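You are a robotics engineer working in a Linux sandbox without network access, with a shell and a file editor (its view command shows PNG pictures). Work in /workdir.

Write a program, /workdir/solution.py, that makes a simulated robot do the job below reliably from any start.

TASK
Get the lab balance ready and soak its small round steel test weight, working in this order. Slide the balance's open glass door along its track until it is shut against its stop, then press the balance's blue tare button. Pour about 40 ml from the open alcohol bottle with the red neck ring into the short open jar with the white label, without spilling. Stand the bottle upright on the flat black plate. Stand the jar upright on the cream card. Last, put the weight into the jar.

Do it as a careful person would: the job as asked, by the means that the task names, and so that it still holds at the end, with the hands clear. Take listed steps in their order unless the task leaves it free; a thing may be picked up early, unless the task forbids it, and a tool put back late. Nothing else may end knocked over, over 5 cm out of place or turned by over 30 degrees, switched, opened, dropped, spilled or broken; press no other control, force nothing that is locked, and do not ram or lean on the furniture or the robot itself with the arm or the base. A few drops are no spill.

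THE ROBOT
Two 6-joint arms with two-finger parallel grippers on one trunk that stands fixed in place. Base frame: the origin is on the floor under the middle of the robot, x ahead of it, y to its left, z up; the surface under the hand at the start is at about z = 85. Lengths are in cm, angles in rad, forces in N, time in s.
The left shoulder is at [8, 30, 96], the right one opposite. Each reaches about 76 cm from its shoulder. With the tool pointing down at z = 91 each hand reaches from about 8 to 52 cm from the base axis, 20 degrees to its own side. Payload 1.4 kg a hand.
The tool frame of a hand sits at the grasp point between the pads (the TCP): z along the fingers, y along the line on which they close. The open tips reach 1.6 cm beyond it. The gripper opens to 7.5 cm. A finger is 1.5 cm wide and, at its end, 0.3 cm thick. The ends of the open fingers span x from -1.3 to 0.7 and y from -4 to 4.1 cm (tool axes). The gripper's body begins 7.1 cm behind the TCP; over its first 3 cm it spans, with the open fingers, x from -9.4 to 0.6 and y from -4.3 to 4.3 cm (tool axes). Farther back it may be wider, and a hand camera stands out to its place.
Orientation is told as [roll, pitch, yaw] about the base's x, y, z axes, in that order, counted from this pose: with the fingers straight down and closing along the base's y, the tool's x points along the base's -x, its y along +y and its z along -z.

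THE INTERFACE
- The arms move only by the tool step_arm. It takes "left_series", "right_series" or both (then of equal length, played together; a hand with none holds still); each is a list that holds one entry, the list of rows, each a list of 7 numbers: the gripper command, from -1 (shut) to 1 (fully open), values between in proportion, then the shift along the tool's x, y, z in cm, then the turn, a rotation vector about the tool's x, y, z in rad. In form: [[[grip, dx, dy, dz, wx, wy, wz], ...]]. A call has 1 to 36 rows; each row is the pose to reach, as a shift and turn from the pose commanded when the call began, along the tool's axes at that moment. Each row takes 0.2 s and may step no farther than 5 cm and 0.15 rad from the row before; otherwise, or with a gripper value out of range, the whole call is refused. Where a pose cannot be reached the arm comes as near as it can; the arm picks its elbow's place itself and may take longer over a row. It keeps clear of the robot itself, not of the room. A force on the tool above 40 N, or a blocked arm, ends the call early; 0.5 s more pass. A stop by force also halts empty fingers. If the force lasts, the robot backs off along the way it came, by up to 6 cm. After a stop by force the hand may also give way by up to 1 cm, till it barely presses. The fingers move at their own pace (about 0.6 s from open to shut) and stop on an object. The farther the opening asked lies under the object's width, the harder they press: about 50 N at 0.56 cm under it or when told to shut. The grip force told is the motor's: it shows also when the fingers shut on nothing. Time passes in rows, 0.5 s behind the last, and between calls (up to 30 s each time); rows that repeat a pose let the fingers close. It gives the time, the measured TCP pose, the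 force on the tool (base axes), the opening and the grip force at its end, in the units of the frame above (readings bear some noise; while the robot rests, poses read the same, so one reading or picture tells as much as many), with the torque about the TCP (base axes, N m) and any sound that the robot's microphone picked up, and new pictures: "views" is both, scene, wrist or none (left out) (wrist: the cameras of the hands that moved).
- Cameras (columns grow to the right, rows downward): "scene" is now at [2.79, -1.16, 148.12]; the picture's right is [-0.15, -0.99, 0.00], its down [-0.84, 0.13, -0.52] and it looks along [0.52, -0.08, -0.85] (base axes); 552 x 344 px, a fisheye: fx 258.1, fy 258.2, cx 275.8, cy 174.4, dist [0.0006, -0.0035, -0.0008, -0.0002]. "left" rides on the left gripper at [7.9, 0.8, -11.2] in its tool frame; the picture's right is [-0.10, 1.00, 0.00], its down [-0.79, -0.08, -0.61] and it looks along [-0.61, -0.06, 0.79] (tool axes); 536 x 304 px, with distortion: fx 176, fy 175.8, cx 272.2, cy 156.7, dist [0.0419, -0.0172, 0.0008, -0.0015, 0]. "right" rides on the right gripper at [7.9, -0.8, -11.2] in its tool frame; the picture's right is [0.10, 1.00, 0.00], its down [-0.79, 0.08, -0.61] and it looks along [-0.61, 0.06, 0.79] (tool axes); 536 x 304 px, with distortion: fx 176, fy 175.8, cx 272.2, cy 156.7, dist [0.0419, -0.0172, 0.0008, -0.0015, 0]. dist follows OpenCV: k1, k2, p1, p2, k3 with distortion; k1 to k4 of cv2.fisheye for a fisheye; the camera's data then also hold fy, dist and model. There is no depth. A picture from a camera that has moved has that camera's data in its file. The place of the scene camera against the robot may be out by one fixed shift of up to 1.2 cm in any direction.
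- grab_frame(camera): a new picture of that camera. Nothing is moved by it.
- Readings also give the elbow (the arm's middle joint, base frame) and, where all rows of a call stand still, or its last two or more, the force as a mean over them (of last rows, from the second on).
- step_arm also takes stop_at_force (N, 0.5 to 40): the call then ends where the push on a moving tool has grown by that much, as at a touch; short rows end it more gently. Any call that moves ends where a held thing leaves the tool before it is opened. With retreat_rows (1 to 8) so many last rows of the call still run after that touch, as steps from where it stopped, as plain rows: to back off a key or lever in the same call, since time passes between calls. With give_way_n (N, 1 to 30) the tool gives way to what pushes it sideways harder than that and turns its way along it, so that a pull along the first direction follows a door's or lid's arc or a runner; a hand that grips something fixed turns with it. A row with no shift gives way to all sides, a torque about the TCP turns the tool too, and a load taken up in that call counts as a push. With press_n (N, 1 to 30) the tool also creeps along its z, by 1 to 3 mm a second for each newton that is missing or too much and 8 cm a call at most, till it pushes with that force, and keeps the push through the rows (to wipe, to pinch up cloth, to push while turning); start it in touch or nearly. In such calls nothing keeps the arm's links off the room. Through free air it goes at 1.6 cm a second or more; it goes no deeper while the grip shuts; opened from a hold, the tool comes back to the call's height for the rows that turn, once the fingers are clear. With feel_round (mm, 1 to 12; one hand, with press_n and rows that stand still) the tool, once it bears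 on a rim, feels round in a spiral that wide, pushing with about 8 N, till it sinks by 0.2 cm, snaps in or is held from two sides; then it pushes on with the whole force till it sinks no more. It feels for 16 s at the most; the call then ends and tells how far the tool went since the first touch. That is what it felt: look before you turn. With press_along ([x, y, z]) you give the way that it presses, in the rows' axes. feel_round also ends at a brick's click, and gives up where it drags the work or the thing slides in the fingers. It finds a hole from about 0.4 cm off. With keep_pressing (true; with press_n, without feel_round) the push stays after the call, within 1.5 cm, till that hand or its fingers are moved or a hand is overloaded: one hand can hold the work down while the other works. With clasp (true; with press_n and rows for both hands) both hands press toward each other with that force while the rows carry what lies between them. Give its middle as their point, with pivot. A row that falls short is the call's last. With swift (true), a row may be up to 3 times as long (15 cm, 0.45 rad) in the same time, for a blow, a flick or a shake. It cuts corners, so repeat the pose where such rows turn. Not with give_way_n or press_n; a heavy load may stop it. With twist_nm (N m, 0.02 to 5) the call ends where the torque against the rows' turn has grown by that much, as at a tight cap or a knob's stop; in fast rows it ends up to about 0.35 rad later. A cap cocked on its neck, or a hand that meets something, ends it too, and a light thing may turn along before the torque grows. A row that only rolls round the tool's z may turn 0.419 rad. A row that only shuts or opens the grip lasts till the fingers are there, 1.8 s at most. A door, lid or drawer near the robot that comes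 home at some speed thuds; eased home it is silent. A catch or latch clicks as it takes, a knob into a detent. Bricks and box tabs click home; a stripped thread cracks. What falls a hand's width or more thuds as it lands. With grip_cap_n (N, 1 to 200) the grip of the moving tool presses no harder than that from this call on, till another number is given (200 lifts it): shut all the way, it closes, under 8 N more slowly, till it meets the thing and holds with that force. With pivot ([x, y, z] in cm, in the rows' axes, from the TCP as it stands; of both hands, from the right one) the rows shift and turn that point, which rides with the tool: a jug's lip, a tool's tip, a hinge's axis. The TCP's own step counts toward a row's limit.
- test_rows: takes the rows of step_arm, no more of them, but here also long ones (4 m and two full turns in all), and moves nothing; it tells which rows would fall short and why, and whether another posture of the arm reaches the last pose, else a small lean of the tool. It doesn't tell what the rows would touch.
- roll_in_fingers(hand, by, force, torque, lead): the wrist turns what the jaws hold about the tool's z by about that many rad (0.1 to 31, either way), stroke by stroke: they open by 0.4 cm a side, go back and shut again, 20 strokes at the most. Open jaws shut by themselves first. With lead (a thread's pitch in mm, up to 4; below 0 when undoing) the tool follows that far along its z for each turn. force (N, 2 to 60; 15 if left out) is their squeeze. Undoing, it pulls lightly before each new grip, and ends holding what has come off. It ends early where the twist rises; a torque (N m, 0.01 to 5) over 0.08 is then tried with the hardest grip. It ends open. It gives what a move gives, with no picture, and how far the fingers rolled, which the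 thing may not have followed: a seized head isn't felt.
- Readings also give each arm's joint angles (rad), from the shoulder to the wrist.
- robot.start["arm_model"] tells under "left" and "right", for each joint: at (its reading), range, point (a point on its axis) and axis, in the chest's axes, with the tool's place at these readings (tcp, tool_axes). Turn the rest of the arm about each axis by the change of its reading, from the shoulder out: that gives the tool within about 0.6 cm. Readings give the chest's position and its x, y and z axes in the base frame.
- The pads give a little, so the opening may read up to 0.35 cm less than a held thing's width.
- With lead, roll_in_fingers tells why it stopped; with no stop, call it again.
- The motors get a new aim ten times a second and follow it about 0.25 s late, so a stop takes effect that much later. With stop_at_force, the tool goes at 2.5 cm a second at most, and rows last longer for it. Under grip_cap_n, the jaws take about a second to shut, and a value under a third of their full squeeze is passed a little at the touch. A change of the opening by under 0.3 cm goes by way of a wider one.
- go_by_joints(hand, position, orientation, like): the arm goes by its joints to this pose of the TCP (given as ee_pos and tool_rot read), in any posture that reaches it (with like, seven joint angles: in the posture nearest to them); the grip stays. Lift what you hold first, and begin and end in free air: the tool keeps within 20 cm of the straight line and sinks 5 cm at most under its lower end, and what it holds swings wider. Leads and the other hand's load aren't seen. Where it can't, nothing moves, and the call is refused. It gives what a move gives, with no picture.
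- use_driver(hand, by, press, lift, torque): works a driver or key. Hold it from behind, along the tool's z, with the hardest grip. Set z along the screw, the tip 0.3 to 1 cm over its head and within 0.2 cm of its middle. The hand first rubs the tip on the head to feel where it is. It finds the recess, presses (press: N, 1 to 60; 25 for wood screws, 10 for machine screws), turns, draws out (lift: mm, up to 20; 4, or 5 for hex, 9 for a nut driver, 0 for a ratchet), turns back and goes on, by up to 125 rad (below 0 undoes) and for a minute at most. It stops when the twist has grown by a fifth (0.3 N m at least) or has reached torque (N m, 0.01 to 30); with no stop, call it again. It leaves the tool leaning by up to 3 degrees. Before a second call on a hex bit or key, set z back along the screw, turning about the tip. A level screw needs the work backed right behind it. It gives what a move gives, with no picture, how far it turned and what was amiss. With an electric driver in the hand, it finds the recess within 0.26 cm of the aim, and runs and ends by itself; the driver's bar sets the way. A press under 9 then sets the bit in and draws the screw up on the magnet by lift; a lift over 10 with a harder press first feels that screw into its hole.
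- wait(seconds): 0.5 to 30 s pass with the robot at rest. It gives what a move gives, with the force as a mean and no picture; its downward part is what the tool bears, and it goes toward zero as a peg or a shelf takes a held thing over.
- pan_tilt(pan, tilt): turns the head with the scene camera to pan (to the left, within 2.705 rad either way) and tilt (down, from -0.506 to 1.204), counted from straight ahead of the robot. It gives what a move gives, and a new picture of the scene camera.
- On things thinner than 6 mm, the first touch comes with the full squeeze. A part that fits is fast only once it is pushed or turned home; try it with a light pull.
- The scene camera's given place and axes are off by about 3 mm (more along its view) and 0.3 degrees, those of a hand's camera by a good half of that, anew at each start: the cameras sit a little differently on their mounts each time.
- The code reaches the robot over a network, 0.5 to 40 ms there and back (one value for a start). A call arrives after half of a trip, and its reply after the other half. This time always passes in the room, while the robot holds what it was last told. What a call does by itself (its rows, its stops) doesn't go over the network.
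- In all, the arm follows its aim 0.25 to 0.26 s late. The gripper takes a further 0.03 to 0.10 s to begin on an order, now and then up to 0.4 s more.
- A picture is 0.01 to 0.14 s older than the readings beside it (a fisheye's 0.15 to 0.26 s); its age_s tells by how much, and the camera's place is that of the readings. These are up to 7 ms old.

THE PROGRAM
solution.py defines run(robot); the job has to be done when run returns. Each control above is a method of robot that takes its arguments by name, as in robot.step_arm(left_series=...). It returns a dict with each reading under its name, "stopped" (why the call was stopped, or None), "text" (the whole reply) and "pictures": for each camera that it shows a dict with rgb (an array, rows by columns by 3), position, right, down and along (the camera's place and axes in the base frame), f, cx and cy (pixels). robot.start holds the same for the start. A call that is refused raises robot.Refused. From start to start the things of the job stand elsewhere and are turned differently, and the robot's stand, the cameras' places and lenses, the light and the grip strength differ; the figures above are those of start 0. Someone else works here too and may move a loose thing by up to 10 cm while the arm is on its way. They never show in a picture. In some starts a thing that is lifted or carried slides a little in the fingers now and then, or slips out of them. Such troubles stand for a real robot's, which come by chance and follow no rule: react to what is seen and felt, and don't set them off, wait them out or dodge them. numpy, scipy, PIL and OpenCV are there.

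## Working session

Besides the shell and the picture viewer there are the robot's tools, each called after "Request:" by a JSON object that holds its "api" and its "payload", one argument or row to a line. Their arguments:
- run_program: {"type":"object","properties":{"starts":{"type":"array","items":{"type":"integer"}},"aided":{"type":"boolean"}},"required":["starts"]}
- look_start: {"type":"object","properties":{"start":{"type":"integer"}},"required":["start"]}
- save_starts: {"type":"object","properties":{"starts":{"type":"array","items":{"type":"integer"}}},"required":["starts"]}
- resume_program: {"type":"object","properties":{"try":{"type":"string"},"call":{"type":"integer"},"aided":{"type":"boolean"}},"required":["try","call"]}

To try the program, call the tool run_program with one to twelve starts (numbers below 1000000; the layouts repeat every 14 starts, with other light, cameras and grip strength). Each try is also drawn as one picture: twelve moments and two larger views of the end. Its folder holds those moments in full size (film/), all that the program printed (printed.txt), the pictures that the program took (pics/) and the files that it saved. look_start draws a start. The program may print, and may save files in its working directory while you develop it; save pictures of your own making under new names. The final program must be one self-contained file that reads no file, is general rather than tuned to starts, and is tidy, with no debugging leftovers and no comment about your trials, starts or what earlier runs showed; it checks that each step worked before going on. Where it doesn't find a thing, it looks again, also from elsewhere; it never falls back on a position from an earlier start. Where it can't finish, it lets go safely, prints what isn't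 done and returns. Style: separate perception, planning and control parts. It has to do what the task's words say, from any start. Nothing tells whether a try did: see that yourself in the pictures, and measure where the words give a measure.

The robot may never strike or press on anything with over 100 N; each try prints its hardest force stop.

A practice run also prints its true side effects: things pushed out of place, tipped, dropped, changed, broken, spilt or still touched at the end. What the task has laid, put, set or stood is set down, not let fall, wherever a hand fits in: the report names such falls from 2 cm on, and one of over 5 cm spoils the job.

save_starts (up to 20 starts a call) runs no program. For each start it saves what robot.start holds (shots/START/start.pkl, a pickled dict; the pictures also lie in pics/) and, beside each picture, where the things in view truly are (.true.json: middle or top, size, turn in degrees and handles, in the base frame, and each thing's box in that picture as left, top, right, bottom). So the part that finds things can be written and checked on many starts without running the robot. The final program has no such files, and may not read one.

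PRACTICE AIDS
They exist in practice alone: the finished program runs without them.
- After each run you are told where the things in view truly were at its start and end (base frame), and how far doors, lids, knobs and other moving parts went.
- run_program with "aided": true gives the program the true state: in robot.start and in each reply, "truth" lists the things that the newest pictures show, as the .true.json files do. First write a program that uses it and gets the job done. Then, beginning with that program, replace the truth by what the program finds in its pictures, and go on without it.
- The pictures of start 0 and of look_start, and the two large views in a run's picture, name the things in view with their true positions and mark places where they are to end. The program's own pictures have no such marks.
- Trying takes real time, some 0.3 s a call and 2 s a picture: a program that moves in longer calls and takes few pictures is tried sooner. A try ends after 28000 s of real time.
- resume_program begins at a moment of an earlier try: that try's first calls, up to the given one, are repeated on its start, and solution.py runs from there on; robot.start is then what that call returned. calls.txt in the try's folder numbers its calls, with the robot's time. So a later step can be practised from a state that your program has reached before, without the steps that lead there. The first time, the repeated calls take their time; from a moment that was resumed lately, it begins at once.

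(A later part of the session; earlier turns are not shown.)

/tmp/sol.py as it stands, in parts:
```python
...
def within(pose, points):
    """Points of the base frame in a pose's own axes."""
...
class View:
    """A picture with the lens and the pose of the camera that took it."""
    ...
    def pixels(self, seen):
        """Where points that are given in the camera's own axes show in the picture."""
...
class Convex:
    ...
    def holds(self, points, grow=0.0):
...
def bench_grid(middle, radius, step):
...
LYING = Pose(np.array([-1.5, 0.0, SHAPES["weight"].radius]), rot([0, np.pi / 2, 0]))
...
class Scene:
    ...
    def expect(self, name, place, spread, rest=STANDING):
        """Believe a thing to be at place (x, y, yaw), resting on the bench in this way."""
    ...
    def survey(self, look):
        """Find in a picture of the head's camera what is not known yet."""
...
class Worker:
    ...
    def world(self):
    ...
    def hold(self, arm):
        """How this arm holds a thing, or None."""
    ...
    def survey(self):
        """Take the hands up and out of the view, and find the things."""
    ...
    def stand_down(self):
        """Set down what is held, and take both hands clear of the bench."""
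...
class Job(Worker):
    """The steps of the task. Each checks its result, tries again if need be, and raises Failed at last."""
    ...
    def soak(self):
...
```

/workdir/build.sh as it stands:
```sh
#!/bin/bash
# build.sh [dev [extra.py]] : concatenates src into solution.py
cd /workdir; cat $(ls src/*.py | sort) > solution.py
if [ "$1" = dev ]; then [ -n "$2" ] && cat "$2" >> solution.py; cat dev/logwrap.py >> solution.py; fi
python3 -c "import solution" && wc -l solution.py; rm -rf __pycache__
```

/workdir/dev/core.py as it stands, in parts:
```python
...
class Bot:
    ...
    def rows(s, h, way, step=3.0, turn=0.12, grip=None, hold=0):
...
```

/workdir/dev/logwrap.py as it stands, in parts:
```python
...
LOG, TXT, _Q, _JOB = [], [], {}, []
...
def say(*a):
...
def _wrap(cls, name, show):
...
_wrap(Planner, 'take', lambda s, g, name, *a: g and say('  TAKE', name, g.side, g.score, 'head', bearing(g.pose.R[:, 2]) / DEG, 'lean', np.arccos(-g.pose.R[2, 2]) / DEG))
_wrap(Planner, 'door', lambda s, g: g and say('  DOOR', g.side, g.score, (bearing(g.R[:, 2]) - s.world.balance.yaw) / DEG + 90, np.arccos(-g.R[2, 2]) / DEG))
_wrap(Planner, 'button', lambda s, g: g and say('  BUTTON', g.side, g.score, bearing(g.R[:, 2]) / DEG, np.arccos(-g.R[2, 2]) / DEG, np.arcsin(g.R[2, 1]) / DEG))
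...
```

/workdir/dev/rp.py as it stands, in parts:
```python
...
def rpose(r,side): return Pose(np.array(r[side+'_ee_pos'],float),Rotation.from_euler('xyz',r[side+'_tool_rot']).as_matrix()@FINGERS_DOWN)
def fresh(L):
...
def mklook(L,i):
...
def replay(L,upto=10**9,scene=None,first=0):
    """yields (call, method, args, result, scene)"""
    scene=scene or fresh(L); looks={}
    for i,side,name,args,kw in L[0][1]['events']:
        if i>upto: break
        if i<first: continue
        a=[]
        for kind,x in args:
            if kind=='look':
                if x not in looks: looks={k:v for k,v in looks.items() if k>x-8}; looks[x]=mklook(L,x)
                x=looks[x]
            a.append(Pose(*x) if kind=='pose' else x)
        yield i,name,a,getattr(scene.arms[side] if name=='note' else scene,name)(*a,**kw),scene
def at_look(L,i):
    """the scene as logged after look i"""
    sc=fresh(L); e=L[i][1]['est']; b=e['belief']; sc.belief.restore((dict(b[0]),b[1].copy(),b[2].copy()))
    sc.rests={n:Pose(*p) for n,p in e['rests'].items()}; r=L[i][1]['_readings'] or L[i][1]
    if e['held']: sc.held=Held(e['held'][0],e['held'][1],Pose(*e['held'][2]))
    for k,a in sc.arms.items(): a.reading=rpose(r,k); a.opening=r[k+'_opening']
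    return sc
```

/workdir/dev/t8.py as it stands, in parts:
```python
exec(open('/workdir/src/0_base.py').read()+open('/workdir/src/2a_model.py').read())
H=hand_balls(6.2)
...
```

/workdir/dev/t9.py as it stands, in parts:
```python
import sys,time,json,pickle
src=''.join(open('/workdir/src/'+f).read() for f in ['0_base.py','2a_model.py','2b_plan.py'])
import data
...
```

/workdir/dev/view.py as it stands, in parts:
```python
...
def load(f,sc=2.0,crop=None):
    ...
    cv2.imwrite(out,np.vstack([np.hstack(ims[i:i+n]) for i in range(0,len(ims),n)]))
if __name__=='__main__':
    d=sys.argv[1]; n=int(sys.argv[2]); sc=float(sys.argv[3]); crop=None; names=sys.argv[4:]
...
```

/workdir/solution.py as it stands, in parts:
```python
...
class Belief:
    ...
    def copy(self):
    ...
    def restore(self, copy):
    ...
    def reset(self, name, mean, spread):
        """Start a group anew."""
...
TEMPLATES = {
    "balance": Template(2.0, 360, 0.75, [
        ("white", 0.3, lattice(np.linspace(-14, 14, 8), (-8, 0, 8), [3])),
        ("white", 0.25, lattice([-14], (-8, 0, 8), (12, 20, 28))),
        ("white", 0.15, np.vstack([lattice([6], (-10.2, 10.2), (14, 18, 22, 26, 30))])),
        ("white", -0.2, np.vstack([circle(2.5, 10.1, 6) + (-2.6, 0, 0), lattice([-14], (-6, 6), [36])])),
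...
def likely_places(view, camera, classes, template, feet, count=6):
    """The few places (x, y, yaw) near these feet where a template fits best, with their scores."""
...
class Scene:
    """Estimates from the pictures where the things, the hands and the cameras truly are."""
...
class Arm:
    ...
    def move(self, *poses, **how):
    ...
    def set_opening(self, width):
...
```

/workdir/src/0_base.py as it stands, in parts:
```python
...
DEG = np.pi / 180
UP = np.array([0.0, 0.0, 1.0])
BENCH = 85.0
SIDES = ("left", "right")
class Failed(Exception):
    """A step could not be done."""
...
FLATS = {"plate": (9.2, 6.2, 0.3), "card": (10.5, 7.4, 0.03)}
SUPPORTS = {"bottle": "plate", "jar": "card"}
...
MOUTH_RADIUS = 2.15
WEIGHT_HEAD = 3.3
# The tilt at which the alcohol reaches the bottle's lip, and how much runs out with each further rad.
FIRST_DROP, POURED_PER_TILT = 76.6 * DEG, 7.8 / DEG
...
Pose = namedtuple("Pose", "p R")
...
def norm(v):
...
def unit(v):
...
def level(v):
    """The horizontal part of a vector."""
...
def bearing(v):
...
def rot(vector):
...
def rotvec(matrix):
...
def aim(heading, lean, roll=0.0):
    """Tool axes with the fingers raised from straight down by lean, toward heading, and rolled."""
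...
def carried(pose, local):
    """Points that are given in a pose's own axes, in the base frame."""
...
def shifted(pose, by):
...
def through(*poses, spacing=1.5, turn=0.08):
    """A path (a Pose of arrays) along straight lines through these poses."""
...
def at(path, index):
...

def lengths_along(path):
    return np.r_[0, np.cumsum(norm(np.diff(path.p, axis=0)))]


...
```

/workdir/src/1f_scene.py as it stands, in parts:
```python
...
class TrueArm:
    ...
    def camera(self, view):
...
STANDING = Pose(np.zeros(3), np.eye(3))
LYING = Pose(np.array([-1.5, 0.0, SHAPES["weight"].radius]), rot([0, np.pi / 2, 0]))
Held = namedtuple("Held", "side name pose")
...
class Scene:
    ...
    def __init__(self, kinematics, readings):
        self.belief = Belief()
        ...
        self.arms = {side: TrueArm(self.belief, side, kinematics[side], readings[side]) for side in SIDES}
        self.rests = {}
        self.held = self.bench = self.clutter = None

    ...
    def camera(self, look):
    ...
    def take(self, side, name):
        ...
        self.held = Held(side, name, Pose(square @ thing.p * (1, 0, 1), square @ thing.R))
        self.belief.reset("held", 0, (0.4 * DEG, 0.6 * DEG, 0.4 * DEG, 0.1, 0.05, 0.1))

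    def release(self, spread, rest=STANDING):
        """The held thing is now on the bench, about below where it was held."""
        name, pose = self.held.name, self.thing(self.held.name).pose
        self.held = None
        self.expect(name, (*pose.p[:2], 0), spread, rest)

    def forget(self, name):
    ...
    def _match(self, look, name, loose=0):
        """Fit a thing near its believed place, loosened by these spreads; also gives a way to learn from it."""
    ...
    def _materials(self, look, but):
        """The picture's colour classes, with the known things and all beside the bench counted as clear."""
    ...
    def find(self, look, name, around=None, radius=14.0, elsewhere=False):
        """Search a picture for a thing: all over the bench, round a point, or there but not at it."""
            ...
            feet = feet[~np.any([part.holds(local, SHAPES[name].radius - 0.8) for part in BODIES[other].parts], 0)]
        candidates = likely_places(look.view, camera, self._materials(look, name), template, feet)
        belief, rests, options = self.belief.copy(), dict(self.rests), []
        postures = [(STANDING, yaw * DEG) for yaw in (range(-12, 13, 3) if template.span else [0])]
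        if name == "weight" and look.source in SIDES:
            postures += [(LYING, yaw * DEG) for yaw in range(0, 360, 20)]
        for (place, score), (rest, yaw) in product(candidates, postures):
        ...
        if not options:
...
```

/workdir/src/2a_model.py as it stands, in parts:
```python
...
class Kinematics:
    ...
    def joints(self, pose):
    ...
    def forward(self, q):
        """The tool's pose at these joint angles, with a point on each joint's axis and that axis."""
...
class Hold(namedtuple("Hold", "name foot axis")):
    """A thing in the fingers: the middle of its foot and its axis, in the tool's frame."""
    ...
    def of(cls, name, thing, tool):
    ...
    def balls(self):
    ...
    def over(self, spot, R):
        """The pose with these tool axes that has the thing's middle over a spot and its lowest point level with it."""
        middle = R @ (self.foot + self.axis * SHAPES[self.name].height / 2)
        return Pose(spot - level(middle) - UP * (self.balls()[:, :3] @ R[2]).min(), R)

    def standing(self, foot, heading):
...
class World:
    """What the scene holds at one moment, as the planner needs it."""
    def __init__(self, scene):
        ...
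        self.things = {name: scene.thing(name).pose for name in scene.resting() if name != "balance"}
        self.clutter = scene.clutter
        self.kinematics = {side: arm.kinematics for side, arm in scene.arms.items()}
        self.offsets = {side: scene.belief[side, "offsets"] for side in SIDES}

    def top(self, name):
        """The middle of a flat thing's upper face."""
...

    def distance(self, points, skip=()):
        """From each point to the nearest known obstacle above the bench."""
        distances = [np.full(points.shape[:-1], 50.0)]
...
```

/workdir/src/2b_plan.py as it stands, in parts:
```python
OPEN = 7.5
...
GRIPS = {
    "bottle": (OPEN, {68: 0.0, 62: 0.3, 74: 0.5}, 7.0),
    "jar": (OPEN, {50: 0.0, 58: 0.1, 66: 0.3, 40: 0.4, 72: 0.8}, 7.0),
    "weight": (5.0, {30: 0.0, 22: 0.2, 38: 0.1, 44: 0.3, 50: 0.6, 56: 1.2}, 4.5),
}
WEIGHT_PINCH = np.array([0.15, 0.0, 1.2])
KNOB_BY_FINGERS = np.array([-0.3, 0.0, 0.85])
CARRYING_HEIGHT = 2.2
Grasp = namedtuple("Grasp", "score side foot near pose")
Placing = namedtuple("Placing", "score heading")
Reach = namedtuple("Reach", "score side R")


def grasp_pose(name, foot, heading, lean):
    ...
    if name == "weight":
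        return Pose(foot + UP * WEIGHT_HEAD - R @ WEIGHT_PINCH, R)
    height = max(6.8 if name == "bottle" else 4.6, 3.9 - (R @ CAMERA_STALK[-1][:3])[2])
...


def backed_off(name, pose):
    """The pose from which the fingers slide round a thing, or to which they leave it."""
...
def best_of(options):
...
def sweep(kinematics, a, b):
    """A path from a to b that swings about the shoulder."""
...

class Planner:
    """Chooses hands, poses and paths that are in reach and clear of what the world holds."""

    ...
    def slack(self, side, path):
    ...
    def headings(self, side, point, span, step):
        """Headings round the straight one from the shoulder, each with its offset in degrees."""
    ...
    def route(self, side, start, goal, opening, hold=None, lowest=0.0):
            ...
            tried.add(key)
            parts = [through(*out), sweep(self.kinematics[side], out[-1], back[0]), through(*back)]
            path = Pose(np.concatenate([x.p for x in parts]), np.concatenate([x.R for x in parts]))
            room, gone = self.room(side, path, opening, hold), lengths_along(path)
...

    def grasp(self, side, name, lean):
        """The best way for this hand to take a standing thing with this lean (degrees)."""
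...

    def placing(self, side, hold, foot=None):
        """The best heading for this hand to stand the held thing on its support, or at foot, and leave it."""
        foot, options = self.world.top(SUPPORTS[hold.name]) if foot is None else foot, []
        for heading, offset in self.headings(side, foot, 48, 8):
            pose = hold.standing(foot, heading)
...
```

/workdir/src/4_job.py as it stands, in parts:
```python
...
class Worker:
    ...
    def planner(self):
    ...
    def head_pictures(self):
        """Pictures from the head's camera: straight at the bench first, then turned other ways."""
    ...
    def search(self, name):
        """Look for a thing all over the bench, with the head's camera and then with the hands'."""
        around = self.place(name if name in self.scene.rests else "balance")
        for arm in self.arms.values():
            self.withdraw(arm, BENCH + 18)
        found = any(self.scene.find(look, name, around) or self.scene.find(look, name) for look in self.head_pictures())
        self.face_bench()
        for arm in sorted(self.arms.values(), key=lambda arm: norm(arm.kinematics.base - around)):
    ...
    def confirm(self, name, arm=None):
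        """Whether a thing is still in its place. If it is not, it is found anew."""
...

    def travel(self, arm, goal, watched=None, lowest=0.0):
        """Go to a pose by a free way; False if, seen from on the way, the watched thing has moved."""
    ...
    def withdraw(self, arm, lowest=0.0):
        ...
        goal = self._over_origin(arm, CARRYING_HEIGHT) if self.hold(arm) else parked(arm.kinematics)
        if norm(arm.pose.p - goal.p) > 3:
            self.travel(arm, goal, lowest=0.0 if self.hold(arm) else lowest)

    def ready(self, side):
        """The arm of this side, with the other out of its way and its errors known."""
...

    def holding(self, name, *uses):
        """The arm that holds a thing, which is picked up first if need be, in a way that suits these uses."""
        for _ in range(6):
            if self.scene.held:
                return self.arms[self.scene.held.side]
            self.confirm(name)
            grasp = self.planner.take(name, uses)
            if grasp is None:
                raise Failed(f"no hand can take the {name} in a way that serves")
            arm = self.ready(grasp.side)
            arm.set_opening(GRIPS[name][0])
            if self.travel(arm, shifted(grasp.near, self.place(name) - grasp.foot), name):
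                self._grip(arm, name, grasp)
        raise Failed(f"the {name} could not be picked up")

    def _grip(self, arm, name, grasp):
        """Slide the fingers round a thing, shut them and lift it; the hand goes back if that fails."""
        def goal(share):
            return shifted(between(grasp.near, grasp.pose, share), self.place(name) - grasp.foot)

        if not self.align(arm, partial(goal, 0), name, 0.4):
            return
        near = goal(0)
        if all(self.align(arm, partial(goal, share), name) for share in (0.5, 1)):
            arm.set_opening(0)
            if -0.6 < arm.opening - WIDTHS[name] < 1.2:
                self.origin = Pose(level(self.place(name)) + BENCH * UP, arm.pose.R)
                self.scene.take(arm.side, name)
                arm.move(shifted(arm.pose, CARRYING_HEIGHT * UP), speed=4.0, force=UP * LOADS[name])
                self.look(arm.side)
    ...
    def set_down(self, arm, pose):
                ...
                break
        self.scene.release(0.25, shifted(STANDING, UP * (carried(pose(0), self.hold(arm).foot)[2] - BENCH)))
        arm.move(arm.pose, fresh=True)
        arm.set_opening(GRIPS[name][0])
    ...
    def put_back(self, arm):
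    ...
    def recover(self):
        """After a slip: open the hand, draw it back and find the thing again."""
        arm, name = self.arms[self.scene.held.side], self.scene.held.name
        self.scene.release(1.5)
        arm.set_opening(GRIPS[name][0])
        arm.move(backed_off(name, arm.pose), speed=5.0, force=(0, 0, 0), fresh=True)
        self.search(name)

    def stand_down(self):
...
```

View /tmp/v.png

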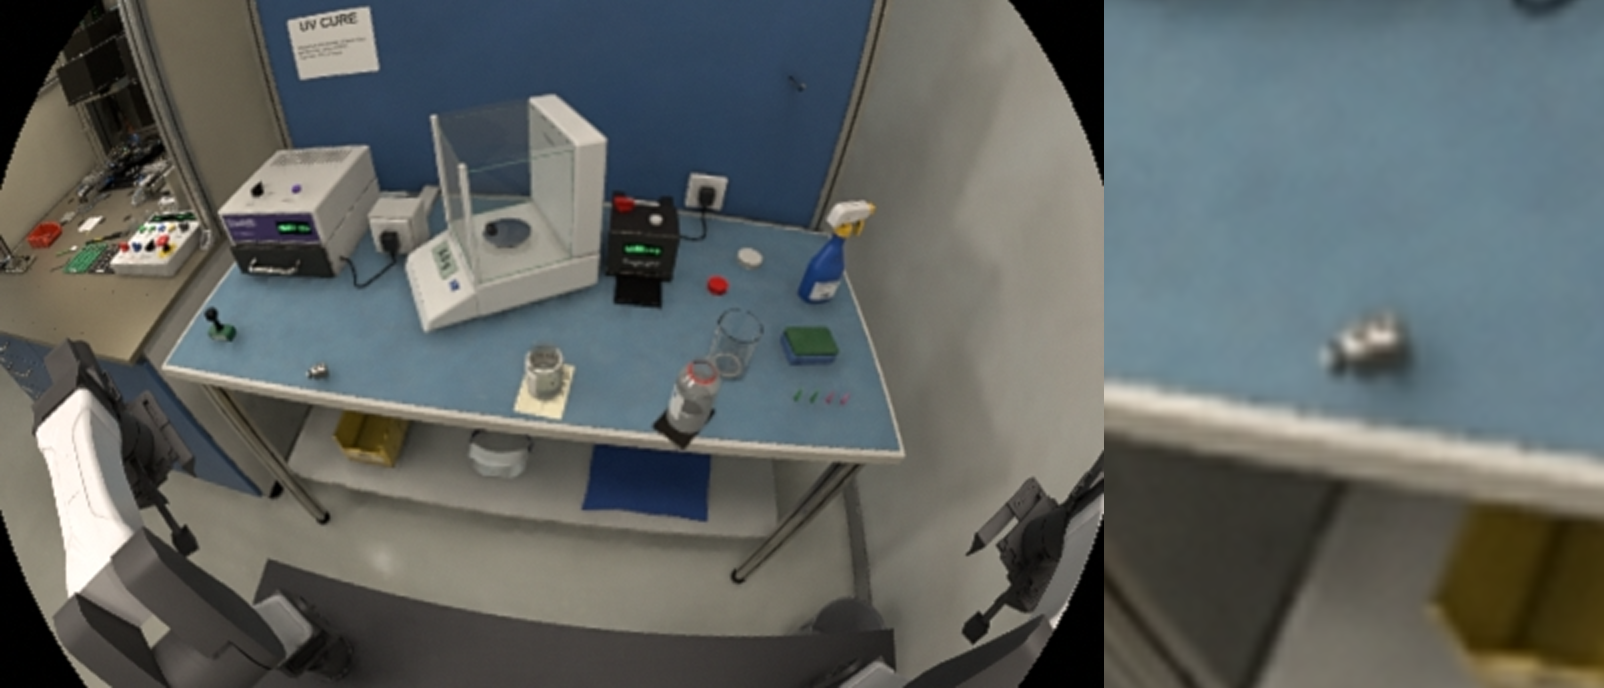

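```bash
cd /workdir && cat > dev/ed.py <<'E'
def sub(f,a,b):
    f='/workdir/src/'+f; s=open(f).read(); assert s.count(a)==1,(f,a[:80],s.count(a)); open(f,'w').write(s.replace(a,b))
E
cd dev && python3 - <<'E'
from ed import sub
# ---- model
sub('2a_model.py','''        return Pose(spot - level(middle) - UP * (self.balls()[:, :3] @ R[2]).min(), R)
''','''        return Pose(spot - level(middle) - UP * (R[..., 2, :] @ self.balls()[:, :3].T).min(-1)[..., None], R)
''')
sub('2a_model.py','''        self.clutter = scene.clutter
''','''        self.bench, self.clutter = scene.bench, scene.clutter
''')
sub('2a_model.py','''    def distance(self, points, skip=()):
''','''    def free_spots(self, name):
        """Places on the mat round a thing that are clear of the mat's edge and of the other things."""
        spots = bench_grid(self.things[name].p, 18, 3.0)
        gaps = [self.distance(spots + 2 * UP, (name,)), self.clutter.distance(spots + 2 * UP)]
        gaps += [norm(spots - self.things[flat].p) - 2 for flat in FLATS]
        return spots[self.bench.holds(spots, -4) & (np.min(gaps, 0) > 6)]

    def distance(self, points, skip=()):
''')
sub('0_base.py','''def lengths_along(path):''','''def lies(thing):
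    """Whether a thing with this pose is on its side."""
    return thing.R[2, 2] < 0.5


def lengths_along(path):''')
# ---- plan
sub('2b_plan.py','''WEIGHT_PINCH = np.array([0.15, 0.0, 1.2])
''','''HEAD_PINCH, BODY_PINCH = np.array([0.15, 0.0, 1.2]), np.array([0.0, 0.0, 0.9])
''')
sub('2b_plan.py','R @ WEIGHT_PINCH','R @ HEAD_PINCH')
sub('2b_plan.py','''Reach = namedtuple("Reach", "score side R")
''','''Righting = namedtuple("Righting", "score spot R")
Reach = namedtuple("Reach", "score side R")
''')
sub('2b_plan.py','''def backed_off(name, pose):''','''def side_grasp_pose(weight, turn, lean, cant):
    """The fingers round the body of the lying weight: leaning along its axis, and canted about it."""
    axis = weight.R[:, 2]
    R = rot(axis * cant) @ aim(bearing(axis) + turn, lean)
    return Pose(weight.p + 1.5 * axis - R @ BODY_PINCH, R)


def near_look_pose(point, R):
    return Pose(point + 2 * UP - 9 * R[:, 2], R)


def backed_off(name, pose):''')
sub('2b_plan.py','''class Planner:
''','''def by_joints(kinematics, a, b):
    """A path from a to b on which all joints turn evenly."""
    first, last = kinematics.joints(a), kinematics.joints(b)
    angles = np.linspace(first, last, int(abs(last - first).max() / 0.1) + 2)
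    return through(a, *[kinematics.forward(q)[0] for q in angles[1:-1]], b)


class Planner:
''')
sub('2b_plan.py','''            parts = [through(*out), sweep(self.kinematics[side], out[-1], back[0]), through(*back)]
''','''            middle = sweep(self.kinematics[side], out[-1], back[0])
            if self.slack(side, middle) < 0.05 and (hold is None or hold.name == "weight"):
                middle = by_joints(self.kinematics[side], out[-1], back[0])
            parts = [through(*out), middle, through(*back)]
''')
s=open('/workdir/src/2b_plan.py').read()
a=s.index('    def grasp(self, side, name, lean):'); b=s.index('    def placing(')
s=s[:a]+'''    def near_look(self, point):
        """The hand and tool axes with which to see a point on the bench from near by."""
        options = []
        for side, lean in product(SIDES, (30, 40, 50)):
            for heading, offset in self.headings(side, point, 45, 15):
                pose = near_look_pose(point, aim(heading, lean * DEG))
                room = self.room(side, through(pose, pose), OPEN).min()
                if room > 1:
                    options.append(Reach(min(room, 2.5) - offset / 60 - lean / 60
                                         - norm(point - self.kinematics[side].base) / 20, side, pose.R))
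        return best_of(options)

    def _grasp(self, side, name, poses):
        """The best of these (pose, cost) for taking a thing."""
        options = []
        for pose, cost in poses:
            path = through(backed_off(name, pose), pose, shifted(pose, 2.5 * UP), spacing=2.5)
            room = self.room(side, path, GRIPS[name][0], skip=(name,)).min()
            if room > 0.3:
                options.append(Grasp(min(room, 2.5) - cost, side, self.world.things[name].p, at(path, 0), pose))
        return best_of(options)

    def _grasps(self, side, name):
        """For each way of holding a thing, the best grasp by this hand and what that way costs."""
        thing = self.world.things[name]
        if lies(thing):
            for turn, lean in product((0, np.pi), range(-35, 56, 5)):
                yield self._grasp(side, name, [(side_grasp_pose(thing, turn, lean * DEG, cant * DEG), abs(cant) / 40)
                                               for cant in (0, -8, 8)]), 0.0
        else:
            for lean, cost in GRIPS[name][1].items():
                yield self._grasp(side, name, [(grasp_pose(name, thing.p, heading, lean * DEG), offset / 60)
                                               for heading, offset in self.headings(side, thing.p, 48, 8)]), cost

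    def take(self, name, uses):
        """The best grasp of a thing after which each of uses(planner, side, hold) still has a plan."""
        options = []
        for side in SIDES:
            for grasp, cost in self._grasps(side, name):
                if grasp is not None:
                    plans = [use(self, side, Hold.of(name, self.world.things[name], grasp.pose)) for use in uses]
                    if all(plans):
                        scores = [grasp.score] + [plan.score for plan in plans]
                        options.append(grasp._replace(score=min(scores) + np.mean(scores) - 2 * cost))
        return best_of(options)

    def righting(self, side, hold):
        """Where and how to set the held weight down so nearly upright that it comes to rest on its foot."""
        spots, options = self.world.free_spots(hold.name), []
        ways = 0.4 * norm(spots - self.world.things[hold.name].p) + norm(spots - self.kinematics[side].base)
        tilts = np.arange(-28, 29, 7)
        for spot in spots[np.argsort(ways)[:3]]:
            for heading, offset in self.headings(side, spot, 105, 15):
                upright = hold.upright(heading)
                poses = hold.over(spot, rot(np.outer(tilts * DEG, upright[:, 1])) @ upright)
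                rooms = np.minimum(*(self.room(side, shifted(poses, UP * height), GRIPS[hold.name][0], skip=(hold.name,))
                                     for height in (0, 4)))
                options += [Righting(min(room, 2) - (tilt / 25) ** 2 - offset / 200, spot, R)
                            for room, tilt, R in zip(rooms, tilts, poses.R) if room > 0.8]
        return best_of(options)

'''+s[b:]
open('/workdir/src/2b_plan.py','w').write(s)
sub('2b_plan.py','''    def placing(self, side, hold, foot=None):
        """The best heading for this hand to stand the held thing on its support, or at foot, and leave it."""
        foot, options = self.world.top(SUPPORTS[hold.name]) if foot is None else foot, []
''','''    def placing(self, side, hold):
        """The best heading for this hand to stand the held thing on its support and leave it."""
        foot, options = self.world.top(SUPPORTS[hold.name]), []
''')
E
cd .. && ./build.sh dev && cat > dev/ly.py <<'E'
# coverage of the lying-weight plans
from rp import *
import time
def scene_at(run,i):
    L=load(run); sc=None
    for _,name,a,r,sc in replay(L,12): pass
    full=at_look(L,i); full.bench,full.clutter=sc.bench,sc.clutter; return L,full
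if __name__=='__main__':
    run=sys.argv[1]; L=load(run); i=max(k for k,(t,r,a) in enumerate(L) if 'est' in r and t.startswith('soak/holding') and '_grip' not in t and r['est']['seen'].get('weight') and abs(r['est']['things']['weight'][0][0])<70)
    L,sc=scene_at(run,i); p=sc.thing('weight').pose.p; j=sc.thing('jar').pose.p; print(i,p,j)
    for place in [p,(p+j)/2,p+(8,0,0),(p+j)/2+(7,0,0)]:
        row=[]; t=time.time()
        for yaw in range(0,360,30):
            sc.expect('weight',(place[0],place[1],yaw*DEG),0.2,LYING); pl=Planner(World(sc)); g=pl.take('weight',(Planner.righting,))
            if g is None: row.append('   --    '); continue
            h=Hold.of('weight',pl.world.things['weight'],g.pose); r=pl.righting(g.side,h)
            row.append('%s%4.1f t%2d '%(g.side[0],g.score,np.arccos((r.R@h.axis)[2].clip(-1,1))/DEG+.5))
        print(place[:2].round(),'|'.join(row),'%.1fs'%((time.time()-t)/12))
E
cd dev && export MALLOC_TRIM_THRESHOLD_=1000000000 MALLOC_MMAP_THRESHOLD_=1000000000 && python3 ly.py 014_start11 & cd /workdir/dev && python3 ly.py 014_start3; wait
```

```text
2297 solution.py
179 [50.78 45.98 85.  ] [52.1   9.3  85.03]
[51. 46.]    --    |   --    |   --    |l 1.2 t28 |l 2.7 t 7 |l 2.3 t 7 |l 2.3 t 7 |l 2.3 t 7 |l 2.3 t 7 |l 2.7 t 7 |l 1.7 t14 |   --     6.4s
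[51. 28.]    --    |   --    |l 1.2 t28 |l 2.7 t 7 |l 2.7 t 7 |l 2.3 t 7 |l 2.3 t 7 |l 2.3 t 7 |l 2.7 t 7 |l 2.4 t21 |l 1.2 t28 |   --     7.7s
[59. 46.]    --    |   --    |   --    |   --    |l 1.9 t 7 |l 2.4 t 7 |l 2.3 t 7 |l 2.3 t 7 |l 2.4 t 7 |l 1.9 t14 |   --    |   --     2.8s
[58. 28.]    --    |   --    |   --    |   --    |l 1.0 t14 |l 1.3 t 7 |l 2.3 t 7 |l 2.4 t 7 |l 2.5 t14 |   --    |   --    |   --     2.4s
165 [43.72 37.1  85.  ] [45.2   5.5  85.03]
[44. 37.]    --    |l 1.2 t28 |l 1.7 t21 |l 2.7 t14 |l 2.7 t 7 |l 2.4 t 7 |l 2.4 t 7 |l 2.4 t 7 |l 2.4 t 7 |l 2.7 t 7 |l 2.5 t14 |l 1.5 t28  8.0s
[44. 21.]    --    |l 1.4 t28 |l 2.4 t21 |l 2.7 t 7 |l 2.4 t 7 |l 2.4 t 7 |l 2.4 t 7 |l 2.4 t 7 |l 2.7 t14 |l 1.7 t28 |l 1.5 t28 |   --     7.6s
[52. 37.]    --    |   --    |   --    |l 1.9 t14 |l 2.7 t 7 |l 2.4 t 7 |l 2.4 t 7 |l 2.4 t 7 |l 2.4 t 7 |l 2.4 t 7 |l 1.4 t28 |   --     5.0s
[51. 21.]    --    |   --    |l 0.8 t28 |l 1.6 t14 |l 2.4 t 7 |l 2.4 t 7 |l 2.4 t 7 |l 2.4 t 7 |l 2.4 t21 |l 1.4 t28 |   --    |   --     3.5s
```

```bash
cd /workdir/dev && python3 - <<'E'
from ed import sub
s=open('/workdir/src/2b_plan.py').read()
a=s.index('    def righting('); b=s.index('    def placing(')
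s=s[:a]+'''    def righting(self, side, hold):
        """Where and how to set the held weight down so nearly upright that it comes to rest on its foot.

        If the hold does not allow that, it is laid down with its head toward the shoulder for a better one.
        """
        spots, base, options = self.world.free_spots("weight"), self.kinematics[side].base, []
        ways = 0.4 * norm(spots - self.world.things["weight"].p) + norm(spots - base)
        tilts = np.r_[-98:-81:8, -28:29:7, 82:99:8]
        for spot in spots[np.argsort(ways)[:3]]:
            uprights = [hold.upright(heading) for heading, _ in self.headings(side, spot, 105, 15)]
            poses = hold.over(spot, np.vstack([rot(np.outer(tilts * DEG, R[:, 1])) @ R for R in uprights]))
            rooms = np.minimum(*(self.room(side, shifted(poses, lift * UP), GRIPS["weight"][0], skip=("weight",))
                                 for lift in (0, 4)))
            axes = poses.R @ hold.axis
            costs = np.where(axes[:, 2] > 0.5, 11 * (1 - axes[:, 2]),
                             4 + 2 * axes @ unit(level(spot - base)) + 3 * abs(axes[:, 2]))
            options += [Righting(min(room, 2) - cost, spot, R)
                        for room, cost, R in zip(rooms, costs, poses.R) if room > 0.8]
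        return best_of(options)

'''+s[b:]
open('/workdir/src/2b_plan.py','w').write(s)
# ---- scene
sub('1f_scene.py','''        self.rests = {}
''','''        self.rests, self.handled = {}, set()
''')
sub('1f_scene.py','''        self.belief.reset("held", 0, (0.4 * DEG, 0.6 * DEG, 0.4 * DEG, 0.1, 0.05, 0.1))
''','''        self.belief.reset("held", 0, (0.4 * DEG, 0.6 * DEG, 0.4 * DEG, 0.1, 0.05, 0.1))
        self.handled.add(name)
''')
sub('1f_scene.py','''    def release(self, spread, rest=STANDING):
        """The held thing is now on the bench, about below where it was held."""
        name, pose = self.held.name, self.thing(self.held.name).pose
        self.held = None
        self.expect(name, (*pose.p[:2], 0), spread, rest)
''','''    def release(self, spread, height=0.0):
        """The held thing now rests this high over the bench, about below where it was held."""
        name, pose = self.held.name, self.thing(self.held.name).pose
        self.held = None
        if name == "weight" and lies(pose):
            self.expect(name, (*(pose.p + WEIGHT_MIDDLE * pose.R[:, 2])[:2], bearing(pose.R[:, 2])), spread, LYING)
        else:
            self.expect(name, (*pose.p[:2], 0), spread, shifted(STANDING, height * UP))
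''')
sub('1f_scene.py','LYING = Pose(np.array([-1.5, 0.0,','LYING = Pose(np.array([-WEIGHT_MIDDLE, 0.0,')
sub('0_base.py','WEIGHT_HEAD = 3.3\n','WEIGHT_HEAD, WEIGHT_MIDDLE = 3.3, 1.5\n')
sub('2b_plan.py','weight.p + 1.5 * axis','weight.p + WEIGHT_MIDDLE * axis')
sub('1f_scene.py','''        candidates = likely_places(''','''        if name == "weight" and look.source == "scene" and name in self.rests and self.clutter:
            feet = feet[self.clutter.distance(feet + UP) > 0.5]
        candidates = likely_places(''')
sub('1f_scene.py','''        if name == "weight" and look.source in SIDES:
''','''        if name == "weight" and (look.source in SIDES or name in self.handled):
''')
# ---- job
sub('4_job.py','''        around = self.place(name if name in self.scene.rests else "balance")
''','''        known = name in self.scene.rests
        around = self.place(name if known else "balance")
''')
sub('4_job.py','''        found = any(self.scene.find(look, name, around) or self.scene.find(look, name) for look in self.head_pictures())
''','''        found = any(self.scene.find(look, name, around, radius)
                    for look in self.head_pictures() for radius in ((14.0, 35.0) if known else (80.0,)))
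''')
sub('4_job.py','''    def travel(self, arm, goal''','''    def inspect_weight(self):
        """See from near by whether the weight stands or lies, and which way."""
        for _ in range(3):
            plan = self.planner.near_look(self.place("weight"))
            if plan is None:
                raise Failed("the weight is out of reach")
            arm = self.ready(plan.side)
            arm.set_opening(GRIPS["weight"][0])
            self.travel(arm, near_look_pose(self.place("weight"), plan.R))
            if self.scene.find(self.look(arm.side), "weight", self.place("weight"), 8.0):
                return
            self.search("weight")
        raise Failed("the weight cannot be seen from near by")

    def travel(self, arm, goal''')
s=open('/workdir/src/4_job.py').read()
a=s.index('    def holding('); b=s.index('    def _grip(')
s=s[:a]+'''    def holding(self, name, *uses):
        """The arm that holds a thing, which is picked up first if need be, in a way that suits these uses."""
        for attempt in range(9):
            if self.scene.held:
                return self.arms[self.scene.held.side]
            if name == "weight" and (attempt or name in self.scene.handled):
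                self.inspect_weight()
            else:
                self.confirm(name)
            toppled = lies(self.scene.thing(name).pose)
            grasp = self.planner.take(name, [Planner.righting] if toppled else uses)
            if grasp is None:
                raise Failed(f"no hand can take the {name} in a way that serves")
            arm = self.ready(grasp.side)
            arm.set_opening(GRIPS[name][0])
            if self.travel(arm, shifted(grasp.near, self.place(name) - grasp.foot), name):
                self._grip(arm, name, grasp)
            if toppled and self.scene.held:
                self._right(arm)
        raise Failed(f"the {name} could not be picked up")

    def _right(self, arm):
        """Set the weight, which was taken lying, down in a better way."""
        plan = self.planner.righting(arm.side, self.hold(arm))
        if plan is not None:
            self.origin = Pose(plan.spot, plan.R)
        self.put_back(arm)

'''+s[b:]
open('/workdir/src/4_job.py','w').write(s)
sub('4_job.py','''        self.scene.release(0.25, shifted(STANDING, UP * (carried(pose(0), self.hold(arm).foot)[2] - BENCH)))
''','''        self.scene.release(0.25, carried(pose(0), self.hold(arm).balls()[:, :3])[:, 2].min() - BENCH)
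''')
sub('4_job.py','''        if norm(arm.pose.p - goal.p) > 3:
''','''        if norm(arm.pose.p - goal.p) + 10 * norm(rotvec(arm.pose.R @ goal.R.T)) > 3:
''')
sub('4_job.py','''        """After a slip: open the hand, draw it back and find the thing again."""
        arm, name = self.arms[self.scene.held.side], self.scene.held.name
        self.scene.release(1.5)
        arm.set_opening(GRIPS[name][0])
        arm.move(backed_off(name, arm.pose), speed=5.0, force=(0, 0, 0), fresh=True)
        self.search(name)
''','''        """After a slip: draw the empty hand back and find the thing again."""
        arm, name = self.arms[self.scene.held.side], self.scene.held.name
        self.scene.release(1.5)
        clear = shifted(arm.pose, 6 * UP) if name == "weight" else backed_off(name, arm.pose)
        arm.move(clear, speed=5.0, force=(0, 0, 0), fresh=True)
        self.search(name)
''')
sub('../dev/rp.py','''            a.append(Pose(*x) if kind=='pose' else x)
''','''            a.append((x[0][2] if name=='release' else Pose(*x)) if kind=='pose' else x)
''')
E
cd .. && ./build.sh dev; cd dev; export MALLOC_TRIM_THRESHOLD_=1000000000 MALLOC_MMAP_THRESHOLD_=1000000000; python3 ly.py 014_start11 & python3 - <<'E'
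from ly import *
L,sc=scene_at('014_start11',192)
sc.release(1.5); sc.handled.add('weight'); sc.expect('weight',(52.1,39.8,0),1.5)
import solution
for i in (198,199):
    r=L[i][1]['_readings'] or L[i][1]
    for k,a in sc.arms.items(): a.reading=rpose(r,k)
    look=mklook(L,i); sc.expect('weight',(52.1,39.8,0),1.5)
    t=time.time(); print(sc.find(look,'weight',np.array([52.1,39.8,85]),14.), sc.belief['weight']/(1,1,DEG), lies(sc.thing('weight').pose), time.time()-t)
    cam=sc.camera(look).pose; feet=bench_grid(np.array([52.1,39.8,85]),35,0.5); feet=feet[sc.bench.holds(feet,2.5)]; feet=feet[sc.clutter.distance(feet+UP)>0.5]
    print([(p[:2].round(1),round(float(s),2)) for p,s in likely_places(look.view,cam,sc._materials(look,'weight'),TEMPLATES['weight'],feet)])
    q=[]
    for rest,yaw in [(STANDING,0)]+[(LYING,y) for y in range(0,360,20)]:
        sc.expect('weight',(48.9,48.3,yaw*DEG),0.5,rest); q.append(round(float(sc._match(look,'weight')[0].quality),2))
    print(q)
E
wait
```

```text
2337 solution.py
True [ 48.52  47.89 299.8 ] True 2.1135993003845215
[(array([48.9, 47.8]), 0.96), (array([74.4, 56.6]), 0.76), (array([82.1, 48.6]), 0.69), (array([49.9,  8.5]), 0.69), (array([81.9, 43.3]), 0.68), (array([57.3, 11.6]), 0.67)]
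[0.45, 0.37, 0.4, 0.46, 0.49, 0.65, 0.72, 0.69, 0.53, 0.4, 0.32, 0.57, 0.43, 0.46, 0.64, 0.72, 0.74, 0.55, 0.54]
True [ 48.52  47.86 299.77] True 1.2530436515808105
[(array([48.9, 47.8]), 0.96), (array([74.4, 56.5]), 0.75), (array([81.9, 43.3]), 0.7), (array([81.9, 48.6]), 0.69), (array([49.9,  8.5]), 0.69), (array([56.9, 11.6]), 0.67)]
[0.45, 0.36, 0.42, 0.45, 0.46, 0.6, 0.73, 0.68, 0.53, 0.43, 0.33, 0.34, 0.45, 0.46, 0.67, 0.72, 0.77, 0.52, 0.55]
179 [50.78 45.98 85.  ] [52.1   9.3  85.03]
[51. 46.] l-2.5 t90 |l-2.6 t90 |l-2.4 t90 |l 1.2 t28 |l 2.7 t 7 |l 2.7 t 7 |l 2.7 t 7 |l 2.7 t 7 |l 2.7 t 7 |l 2.7 t 7 |l 1.7 t14 |l-2.5 t90  3.7s
[51. 28.] l-2.3 t90 |l-2.3 t90 |l 1.2 t28 |l 2.7 t 7 |l 2.7 t 7 |l 2.7 t 7 |l 2.7 t 7 |l 2.7 t 7 |l 2.7 t 7 |l 2.4 t21 |l 1.2 t28 |l-2.3 t90  3.9s
[59. 46.] l-3.2 t98 |l-3.2 t98 |l-3.2 t98 |l-3.4 t90 |l 1.9 t 7 |l 2.7 t 7 |l 2.7 t 7 |l 2.7 t 7 |l 2.7 t 7 |l 1.9 t14 |l-3.5 t90 |l-3.2 t98  2.5s
[58. 28.] l-3.6 t98 |l-3.3 t98 |l-1.0 t98 |   --    |l 1.0 t14 |l 1.5 t 7 |l 2.5 t 7 |l 2.7 t 7 |l 2.5 t14 |   --    |l-3.5 t98 |l-4.0 t90  2.3s
```

```bash
cd /workdir && cat > dev/x_lying.py <<'E'


def run(robot):
    job = Job(robot); job.scene.handled.add("weight"); job.survey()
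    try:
        job.soak()
    finally:
        job.stand_down()
E
python3 - <<'E'
s=open('/workdir/dev/logwrap.py').read()
s=s.replace("_wrap(Planner, 'door'","""_wrap(Worker, 'inspect_weight', lambda s, r: (say('  INSPECT', lies(s.scene.thing('weight').pose), s.scene.belief['weight'] / (1, 1, DEG), [(t['centre'], t['yaw'], t['tilt']) for t in LOG[-1][1].get('truth', []) if t['name'] == 'test weight']), print(TXT[-1])))
_wrap(Planner, 'door'""")
open('/workdir/dev/logwrap.py','w').write(s)
E
./build.sh dev dev/x_lying.py
```

```text
2346 solution.py
```

Request:
{"api": "resume_program", "payload": {
  "try": "014_start11",
  "call": 197,
  "aided": true
}}

```text
start 11: the program ran to its end; ended at 387 s after 10 calls; force stops 0; side effects: none; picture: runs/015_start11/film.png
truly, at the start (base frame, cm): lab balance side door middle [75.1, 5.9, 104.2], slid to 10.8 (shut 0.0, open 10.8); alcohol bottle middle [66.1, -10.3, 91.4], turned 131.0 degrees; nozzle tip jar middle [51.0, 25.3, 89.4], turned 151.0 degrees; black shim plate middle [49.0, -12.5, 85.1], turned -36.0 degrees; lot card middle [52.2, 9.5, 85.0], turned 175.0 degrees; test weight middle [50.8, 46.0, 86.8], turned 51.0 degrees; nozzle tip middle [55.0, -32.0, 86.5], turned -90.0 degrees; nozzle tip middle [55.0, -35.0, 86.5], turned -90.0 degrees; nozzle tip middle [55.0, -38.0, 86.5], turned -90.0 degrees; nozzle tip middle [55.0, -41.0, 86.5], turned -90.0 degrees; lab beaker middle [61.0, -20.0, 89.7], turned -90.0 degrees; sponge middle [66.0, -36.0, 86.6]; lid middle [80.0, -20.0, 85.8], turned -90.0 degrees; degreaser spray bottle middle [82.0, -42.0, 96.2], turned 110.0 degrees
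truly, at the end (base frame, cm): lab balance side door middle [69.7, 15.2, 104.2], slid to 0.0 (shut 0.0, open 10.8); alcohol bottle middle [49.5, -12.7, 91.7], turned 120.0 degrees; nozzle tip jar middle [52.3, 9.5, 89.4], turned 133.0 degrees; black shim plate middle [49.0, -12.5, 85.1], turned -36.0 degrees; lot card middle [52.2, 9.5, 85.0], turned 175.0 degrees; test weight middle [52.4, 42.7, 86.2], turned 30.0 degrees; nozzle tip middle [55.0, -41.0, 86.5], turned -90.0 degrees; nozzle tip middle [55.0, -38.0, 86.5], turned -90.0 degrees; nozzle tip middle [55.0, -35.0, 86.5], turned -90.0 degrees; nozzle tip middle [55.0, -32.0, 86.5], turned -90.0 degrees
truly, parts that move: lab balance side door slides from 0 (shut) to 108 (open) mm: 108 at the start, -0 to 108 on the way, 0 at the end; white print button slides from 0 (shut) to 4 (open) mm: -0 at the start, -0 to -0 on the way, -0 at the end; printer power switch turns from 0 (shut) to 90 (open) degrees: 90 at the start, 90 to 90 on the way, 90 at the end; curing box drawer slides from 0 (shut) to 160 (open) mm: 0 at the start, 0 to 0 on the way, 0 at the end; curing time dial turns from 0 (shut) to 180 (open) degrees: 0 at the start, 0 to 0 on the way, 0 at the end
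Traceback (most recent call last):
  File "solution.py", line 2341, in run
    _run(robot)
    ~~~~^^^^^^^
  File "solution.py", line 2240, in run
    job.soak()
    ~~~~~~~~^^
  File "solution.py", line 2177, in soak
    arm = self.holding("weight", Planner.dipping)
  File "solution.py", line 1945, in holding
    self.inspect_weight()
    ~~~~~~~~~~~~~~~~~~~^^
  File "solution.py", line 2326, in _w
    r = old(self, *a, **k); show(self, r, *a); return r
  File "solution.py", line 1871, in inspect_weight
    raise Failed("the weight is out of reach")
<run_path>.Failed: the weight is out of reach

calls 10 pics 6 cpu 17
```

```bash
cd /workdir && cat runs/015_start11/log.txt | cut -c1-220; cd dev; python3 - <<'E'
from rp import *
L=load('015_start11')
i=[k for k,(t,r,a) in enumerate(L) if r['pictures'] and k][1]
p=L[i][1]['pictures']['scene']; v=View(p)
im=big(v,1.6)
px=v.pixels(within(v.pose,np.array([52.4,42.7,86.2])))
c=cut(big(v,8),v,px,8,400,im.shape[0])
cv2.imwrite('/tmp/v.png',np.hstack([im,c]))
E
```

```text
  6   find balance scene True None [77.11 22.32 85.  ] 0.0 [0.91 1.  ]
  6   find card scene False None   0
  6   find plate scene False None   0
  6   find bottle scene True None [ 49.55 -12.97  85.  ] 0.0 [0.62 1.  ]
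  6   find jar scene True None [48.14  8.36 85.  ] 0.0 [0.43 1.  ]
  6   find beaker scene True None [ 60.54 -20.3   85.  ] 0.0 [0.56 0.88]
  6   find weight scene True None [ 81.68 -41.81  85.  ] 0.0 [0.79 1.  ]
  6 survey/head_pictures S jar+42 bot+62 bal+92 wei+78 bea+53 but+92 kno+80 | bot[-0.1 -0.1] jar[-4.2 -1. ] wei[ 29.  -84.2]
  7   find card scene False None   0
  7   find plate scene False None   0
  7 survey/head_pictures S jar+48 bot+63 bal+92 wei+86 bea+72 but+93 kno+88 | bot[-0.6 -0.2] jar[-4.7 -1.1] wei[ 28.3 -84.3]
  8   find card scene False None   0
  8   find plate scene False None   0
  8 survey/head_pictures S jar+43 bot+65 bal+92 wei+88 bea+71 but+94 kno+82 | bot[-0.6 -0.3] jar[-4.7 -1.1] wei[ 28.2 -84.4]
  9   find card scene False None   0
  9   find plate scene False None   0
  9 survey/head_pictures S jar+46 bot+60 bal+92 wei+72 bea+63 but+93 kno+88 | bot[-0.6 -0.1] jar[-4.8 -0.8] wei[ 28.5 -84.1]
```

View /tmp/v.png

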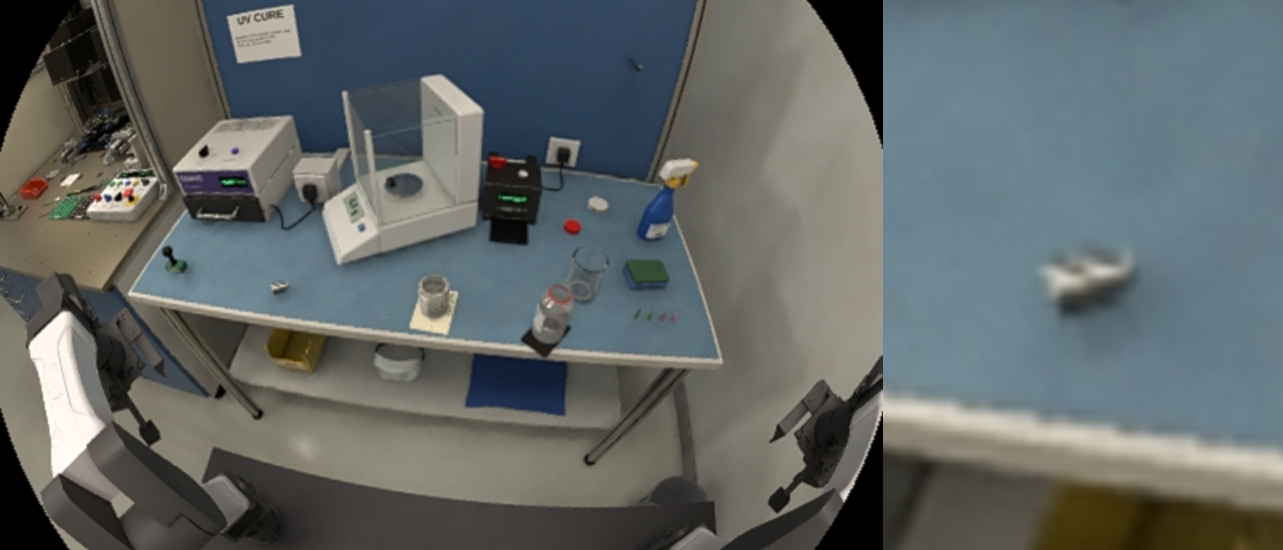

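```bash
cd /workdir/dev && cat s1.py | head -40; cat > m1.py <<'E'
# margins of the survey's finds: best and runner-up (score+quality) per thing
from rp import *
import solution as S
def margins(run):
    L=load(run); sc=fresh(L); out=[]
    i=[e for e in L[0][1]['events'] if e[2]=='survey'][0][3][0][1]; look=mklook(L,i)
    lp=S.likely_places; cur={}
    def spy(view,camera,classes,template,feet,count=6):
        r=lp(view,camera,classes,template,feet,count); cur['c']=r; return r
    S.likely_places=spy; f=S.Scene.find
    def find(self,look,name,*a,**k):
        b,rs=self.belief.copy(),dict(self.rests); r=f(self,look,name,*a,**k)
        if r and name!='balance':
            b2,rs2=self.belief.copy(),dict(self.rests); best=self.belief[name][:2].copy(); rows=[]
            for place,score in cur['c']:
                self.expect(name,place,0.4*TEMPLATES[name].step+0.3); m=self._match(look,name)[0]
                rows.append((norm(place[:2]-best)<2.5,score,m.quality,place[:2]))
            self.belief.restore(b2); self.rests=rs2
            t=max([x for x in rows if x[0]],key=lambda x:x[1]+x[2]); o=max([x for x in rows if not x[0]],key=lambda x:x[1]+x[2])
            out.append('%s %.2f+%.2f/%.2f+%.2f(%d,%d)'%(name[:3],t[1],t[2],o[1],o[2],*o[3]))
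        return r
    S.Scene.find=find; sc.survey(look); S.Scene.find=f; S.likely_places=lp
    print(run[4:],' '.join(out),flush=True)
for run in sys.argv[1:]: margins(run)
E
export MALLOC_TRIM_THRESHOLD_=1000000000 MALLOC_MMAP_THRESHOLD_=1000000000; head -12 g1.py; (python3 m1.py 012_start0 012_start1 011_start2 014_start3 011_start4 013_start5 013_start6 > /tmp/a.txt 2>&1 &  python3 m1.py 013_start7 011_start8 014_start9 014_start11 011_start12 011_start13 > /tmp/b.txt 2>&1; wait); cat /tmp/a.txt /tmp/b.txt
```

```text
# offline survey over all logged runs: balance error
from rp import *
import time
from multiprocessing import Pool
def one(run):
    L=load(run+'/') if 0 else ll(run); tb=None
    for t,r,a in L:
        for th in r.get('truth',[]):
            if th['name']=='lab balance side door' and tb is None: door=th
            if th['name']=='lab balance' and tb is None: tb=Balance(th['centre'][0],th['centre'][1],wrap(np.radians(th['yaw']+270)))
    idx=[i for i,(t,r,a) in enumerate(L[:14]) if i and 'scene' in (r.get('pictures') or {})]
    i=idx[1] if len(idx)>1 and run>'010' else 5 if 5 in idx else idx[0]
    sc=fresh(L); r=L[i][1]['_readings'] or L[i][1]
    for k,a in sc.arms.items(): a.note(rpose(r,k),7.5)
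    look=mklook(L,i); t=time.time(); sc.survey(look); 
    if 'balance' not in sc.rests: return run+' NO BALANCE %s'%idx
    b=sc.belief['balance']
    out='%-12s %d q %.2f but %.2f gap %.2f t %.0f'%(run,i,sc._match(look,'balance')[0].quality,sc._match(look,'button')[0].quality,sc.belief['gap'][0],time.time()-t)
    if tb: out+=' err %s %.1f'%(tb.local(np.r_[b[:2],85])[:2].round(2),wrap(b[2]-tb.yaw)/DEG)
    return out+' missing %s'%(set(TEMPLATES)-set(sc.rests) or '')
runs=sorted(os.path.basename(os.path.dirname(p)) for p in glob.glob('/workdir/runs/*/log.pkl') if os.path.basename(os.path.dirname(p))>='008' and os.path.basename(os.path.dirname(p)).startswith(tuple(sys.argv[1:])))
with Pool(2) as P:
    for o in P.imap(one,runs): print(o)
# camera pose from truth-placed things, each picture on its own -> /tmp/cams.pkl
from lib import *
from v2 import truth_balance
RUNS=['008_start0']+['009_start%d'%i for i in (1,2,3,4,5,6,7,8,9,11,12,13)]
def ll(run):
    import L as LL
    d=f'/workdir/runs/{run}'
    L=pickle.load(open(d+'/log.pkl','rb')); last=None
    for i,(t,r,a) in enumerate(L):
        if 'left_ee_pos' in r: last=r
        r['_readings']=last if last is not r else None
        for p in (r.get('pictures') or {}).values():
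Traceback (most recent call last):
  File "/workdir/dev/m1.py", line 24, in <module>
    for run in sys.argv[1:]: margins(run)
                             ~~~~~~~^^^^^
  File "/workdir/dev/m1.py", line 6, in margins
    i=[e for e in L[0][1]['events'] if e[2]=='survey'][0][3][0][1]; look=mklook(L,i)
      ~~~~~~~~~~~~~~~~~~~~~~~~~~~~~~~~~~~~~~~~~~~~~~~~^^^
IndexError: list index out of range
start7 
start8 
start9 
start11 
start12 
start13 
```

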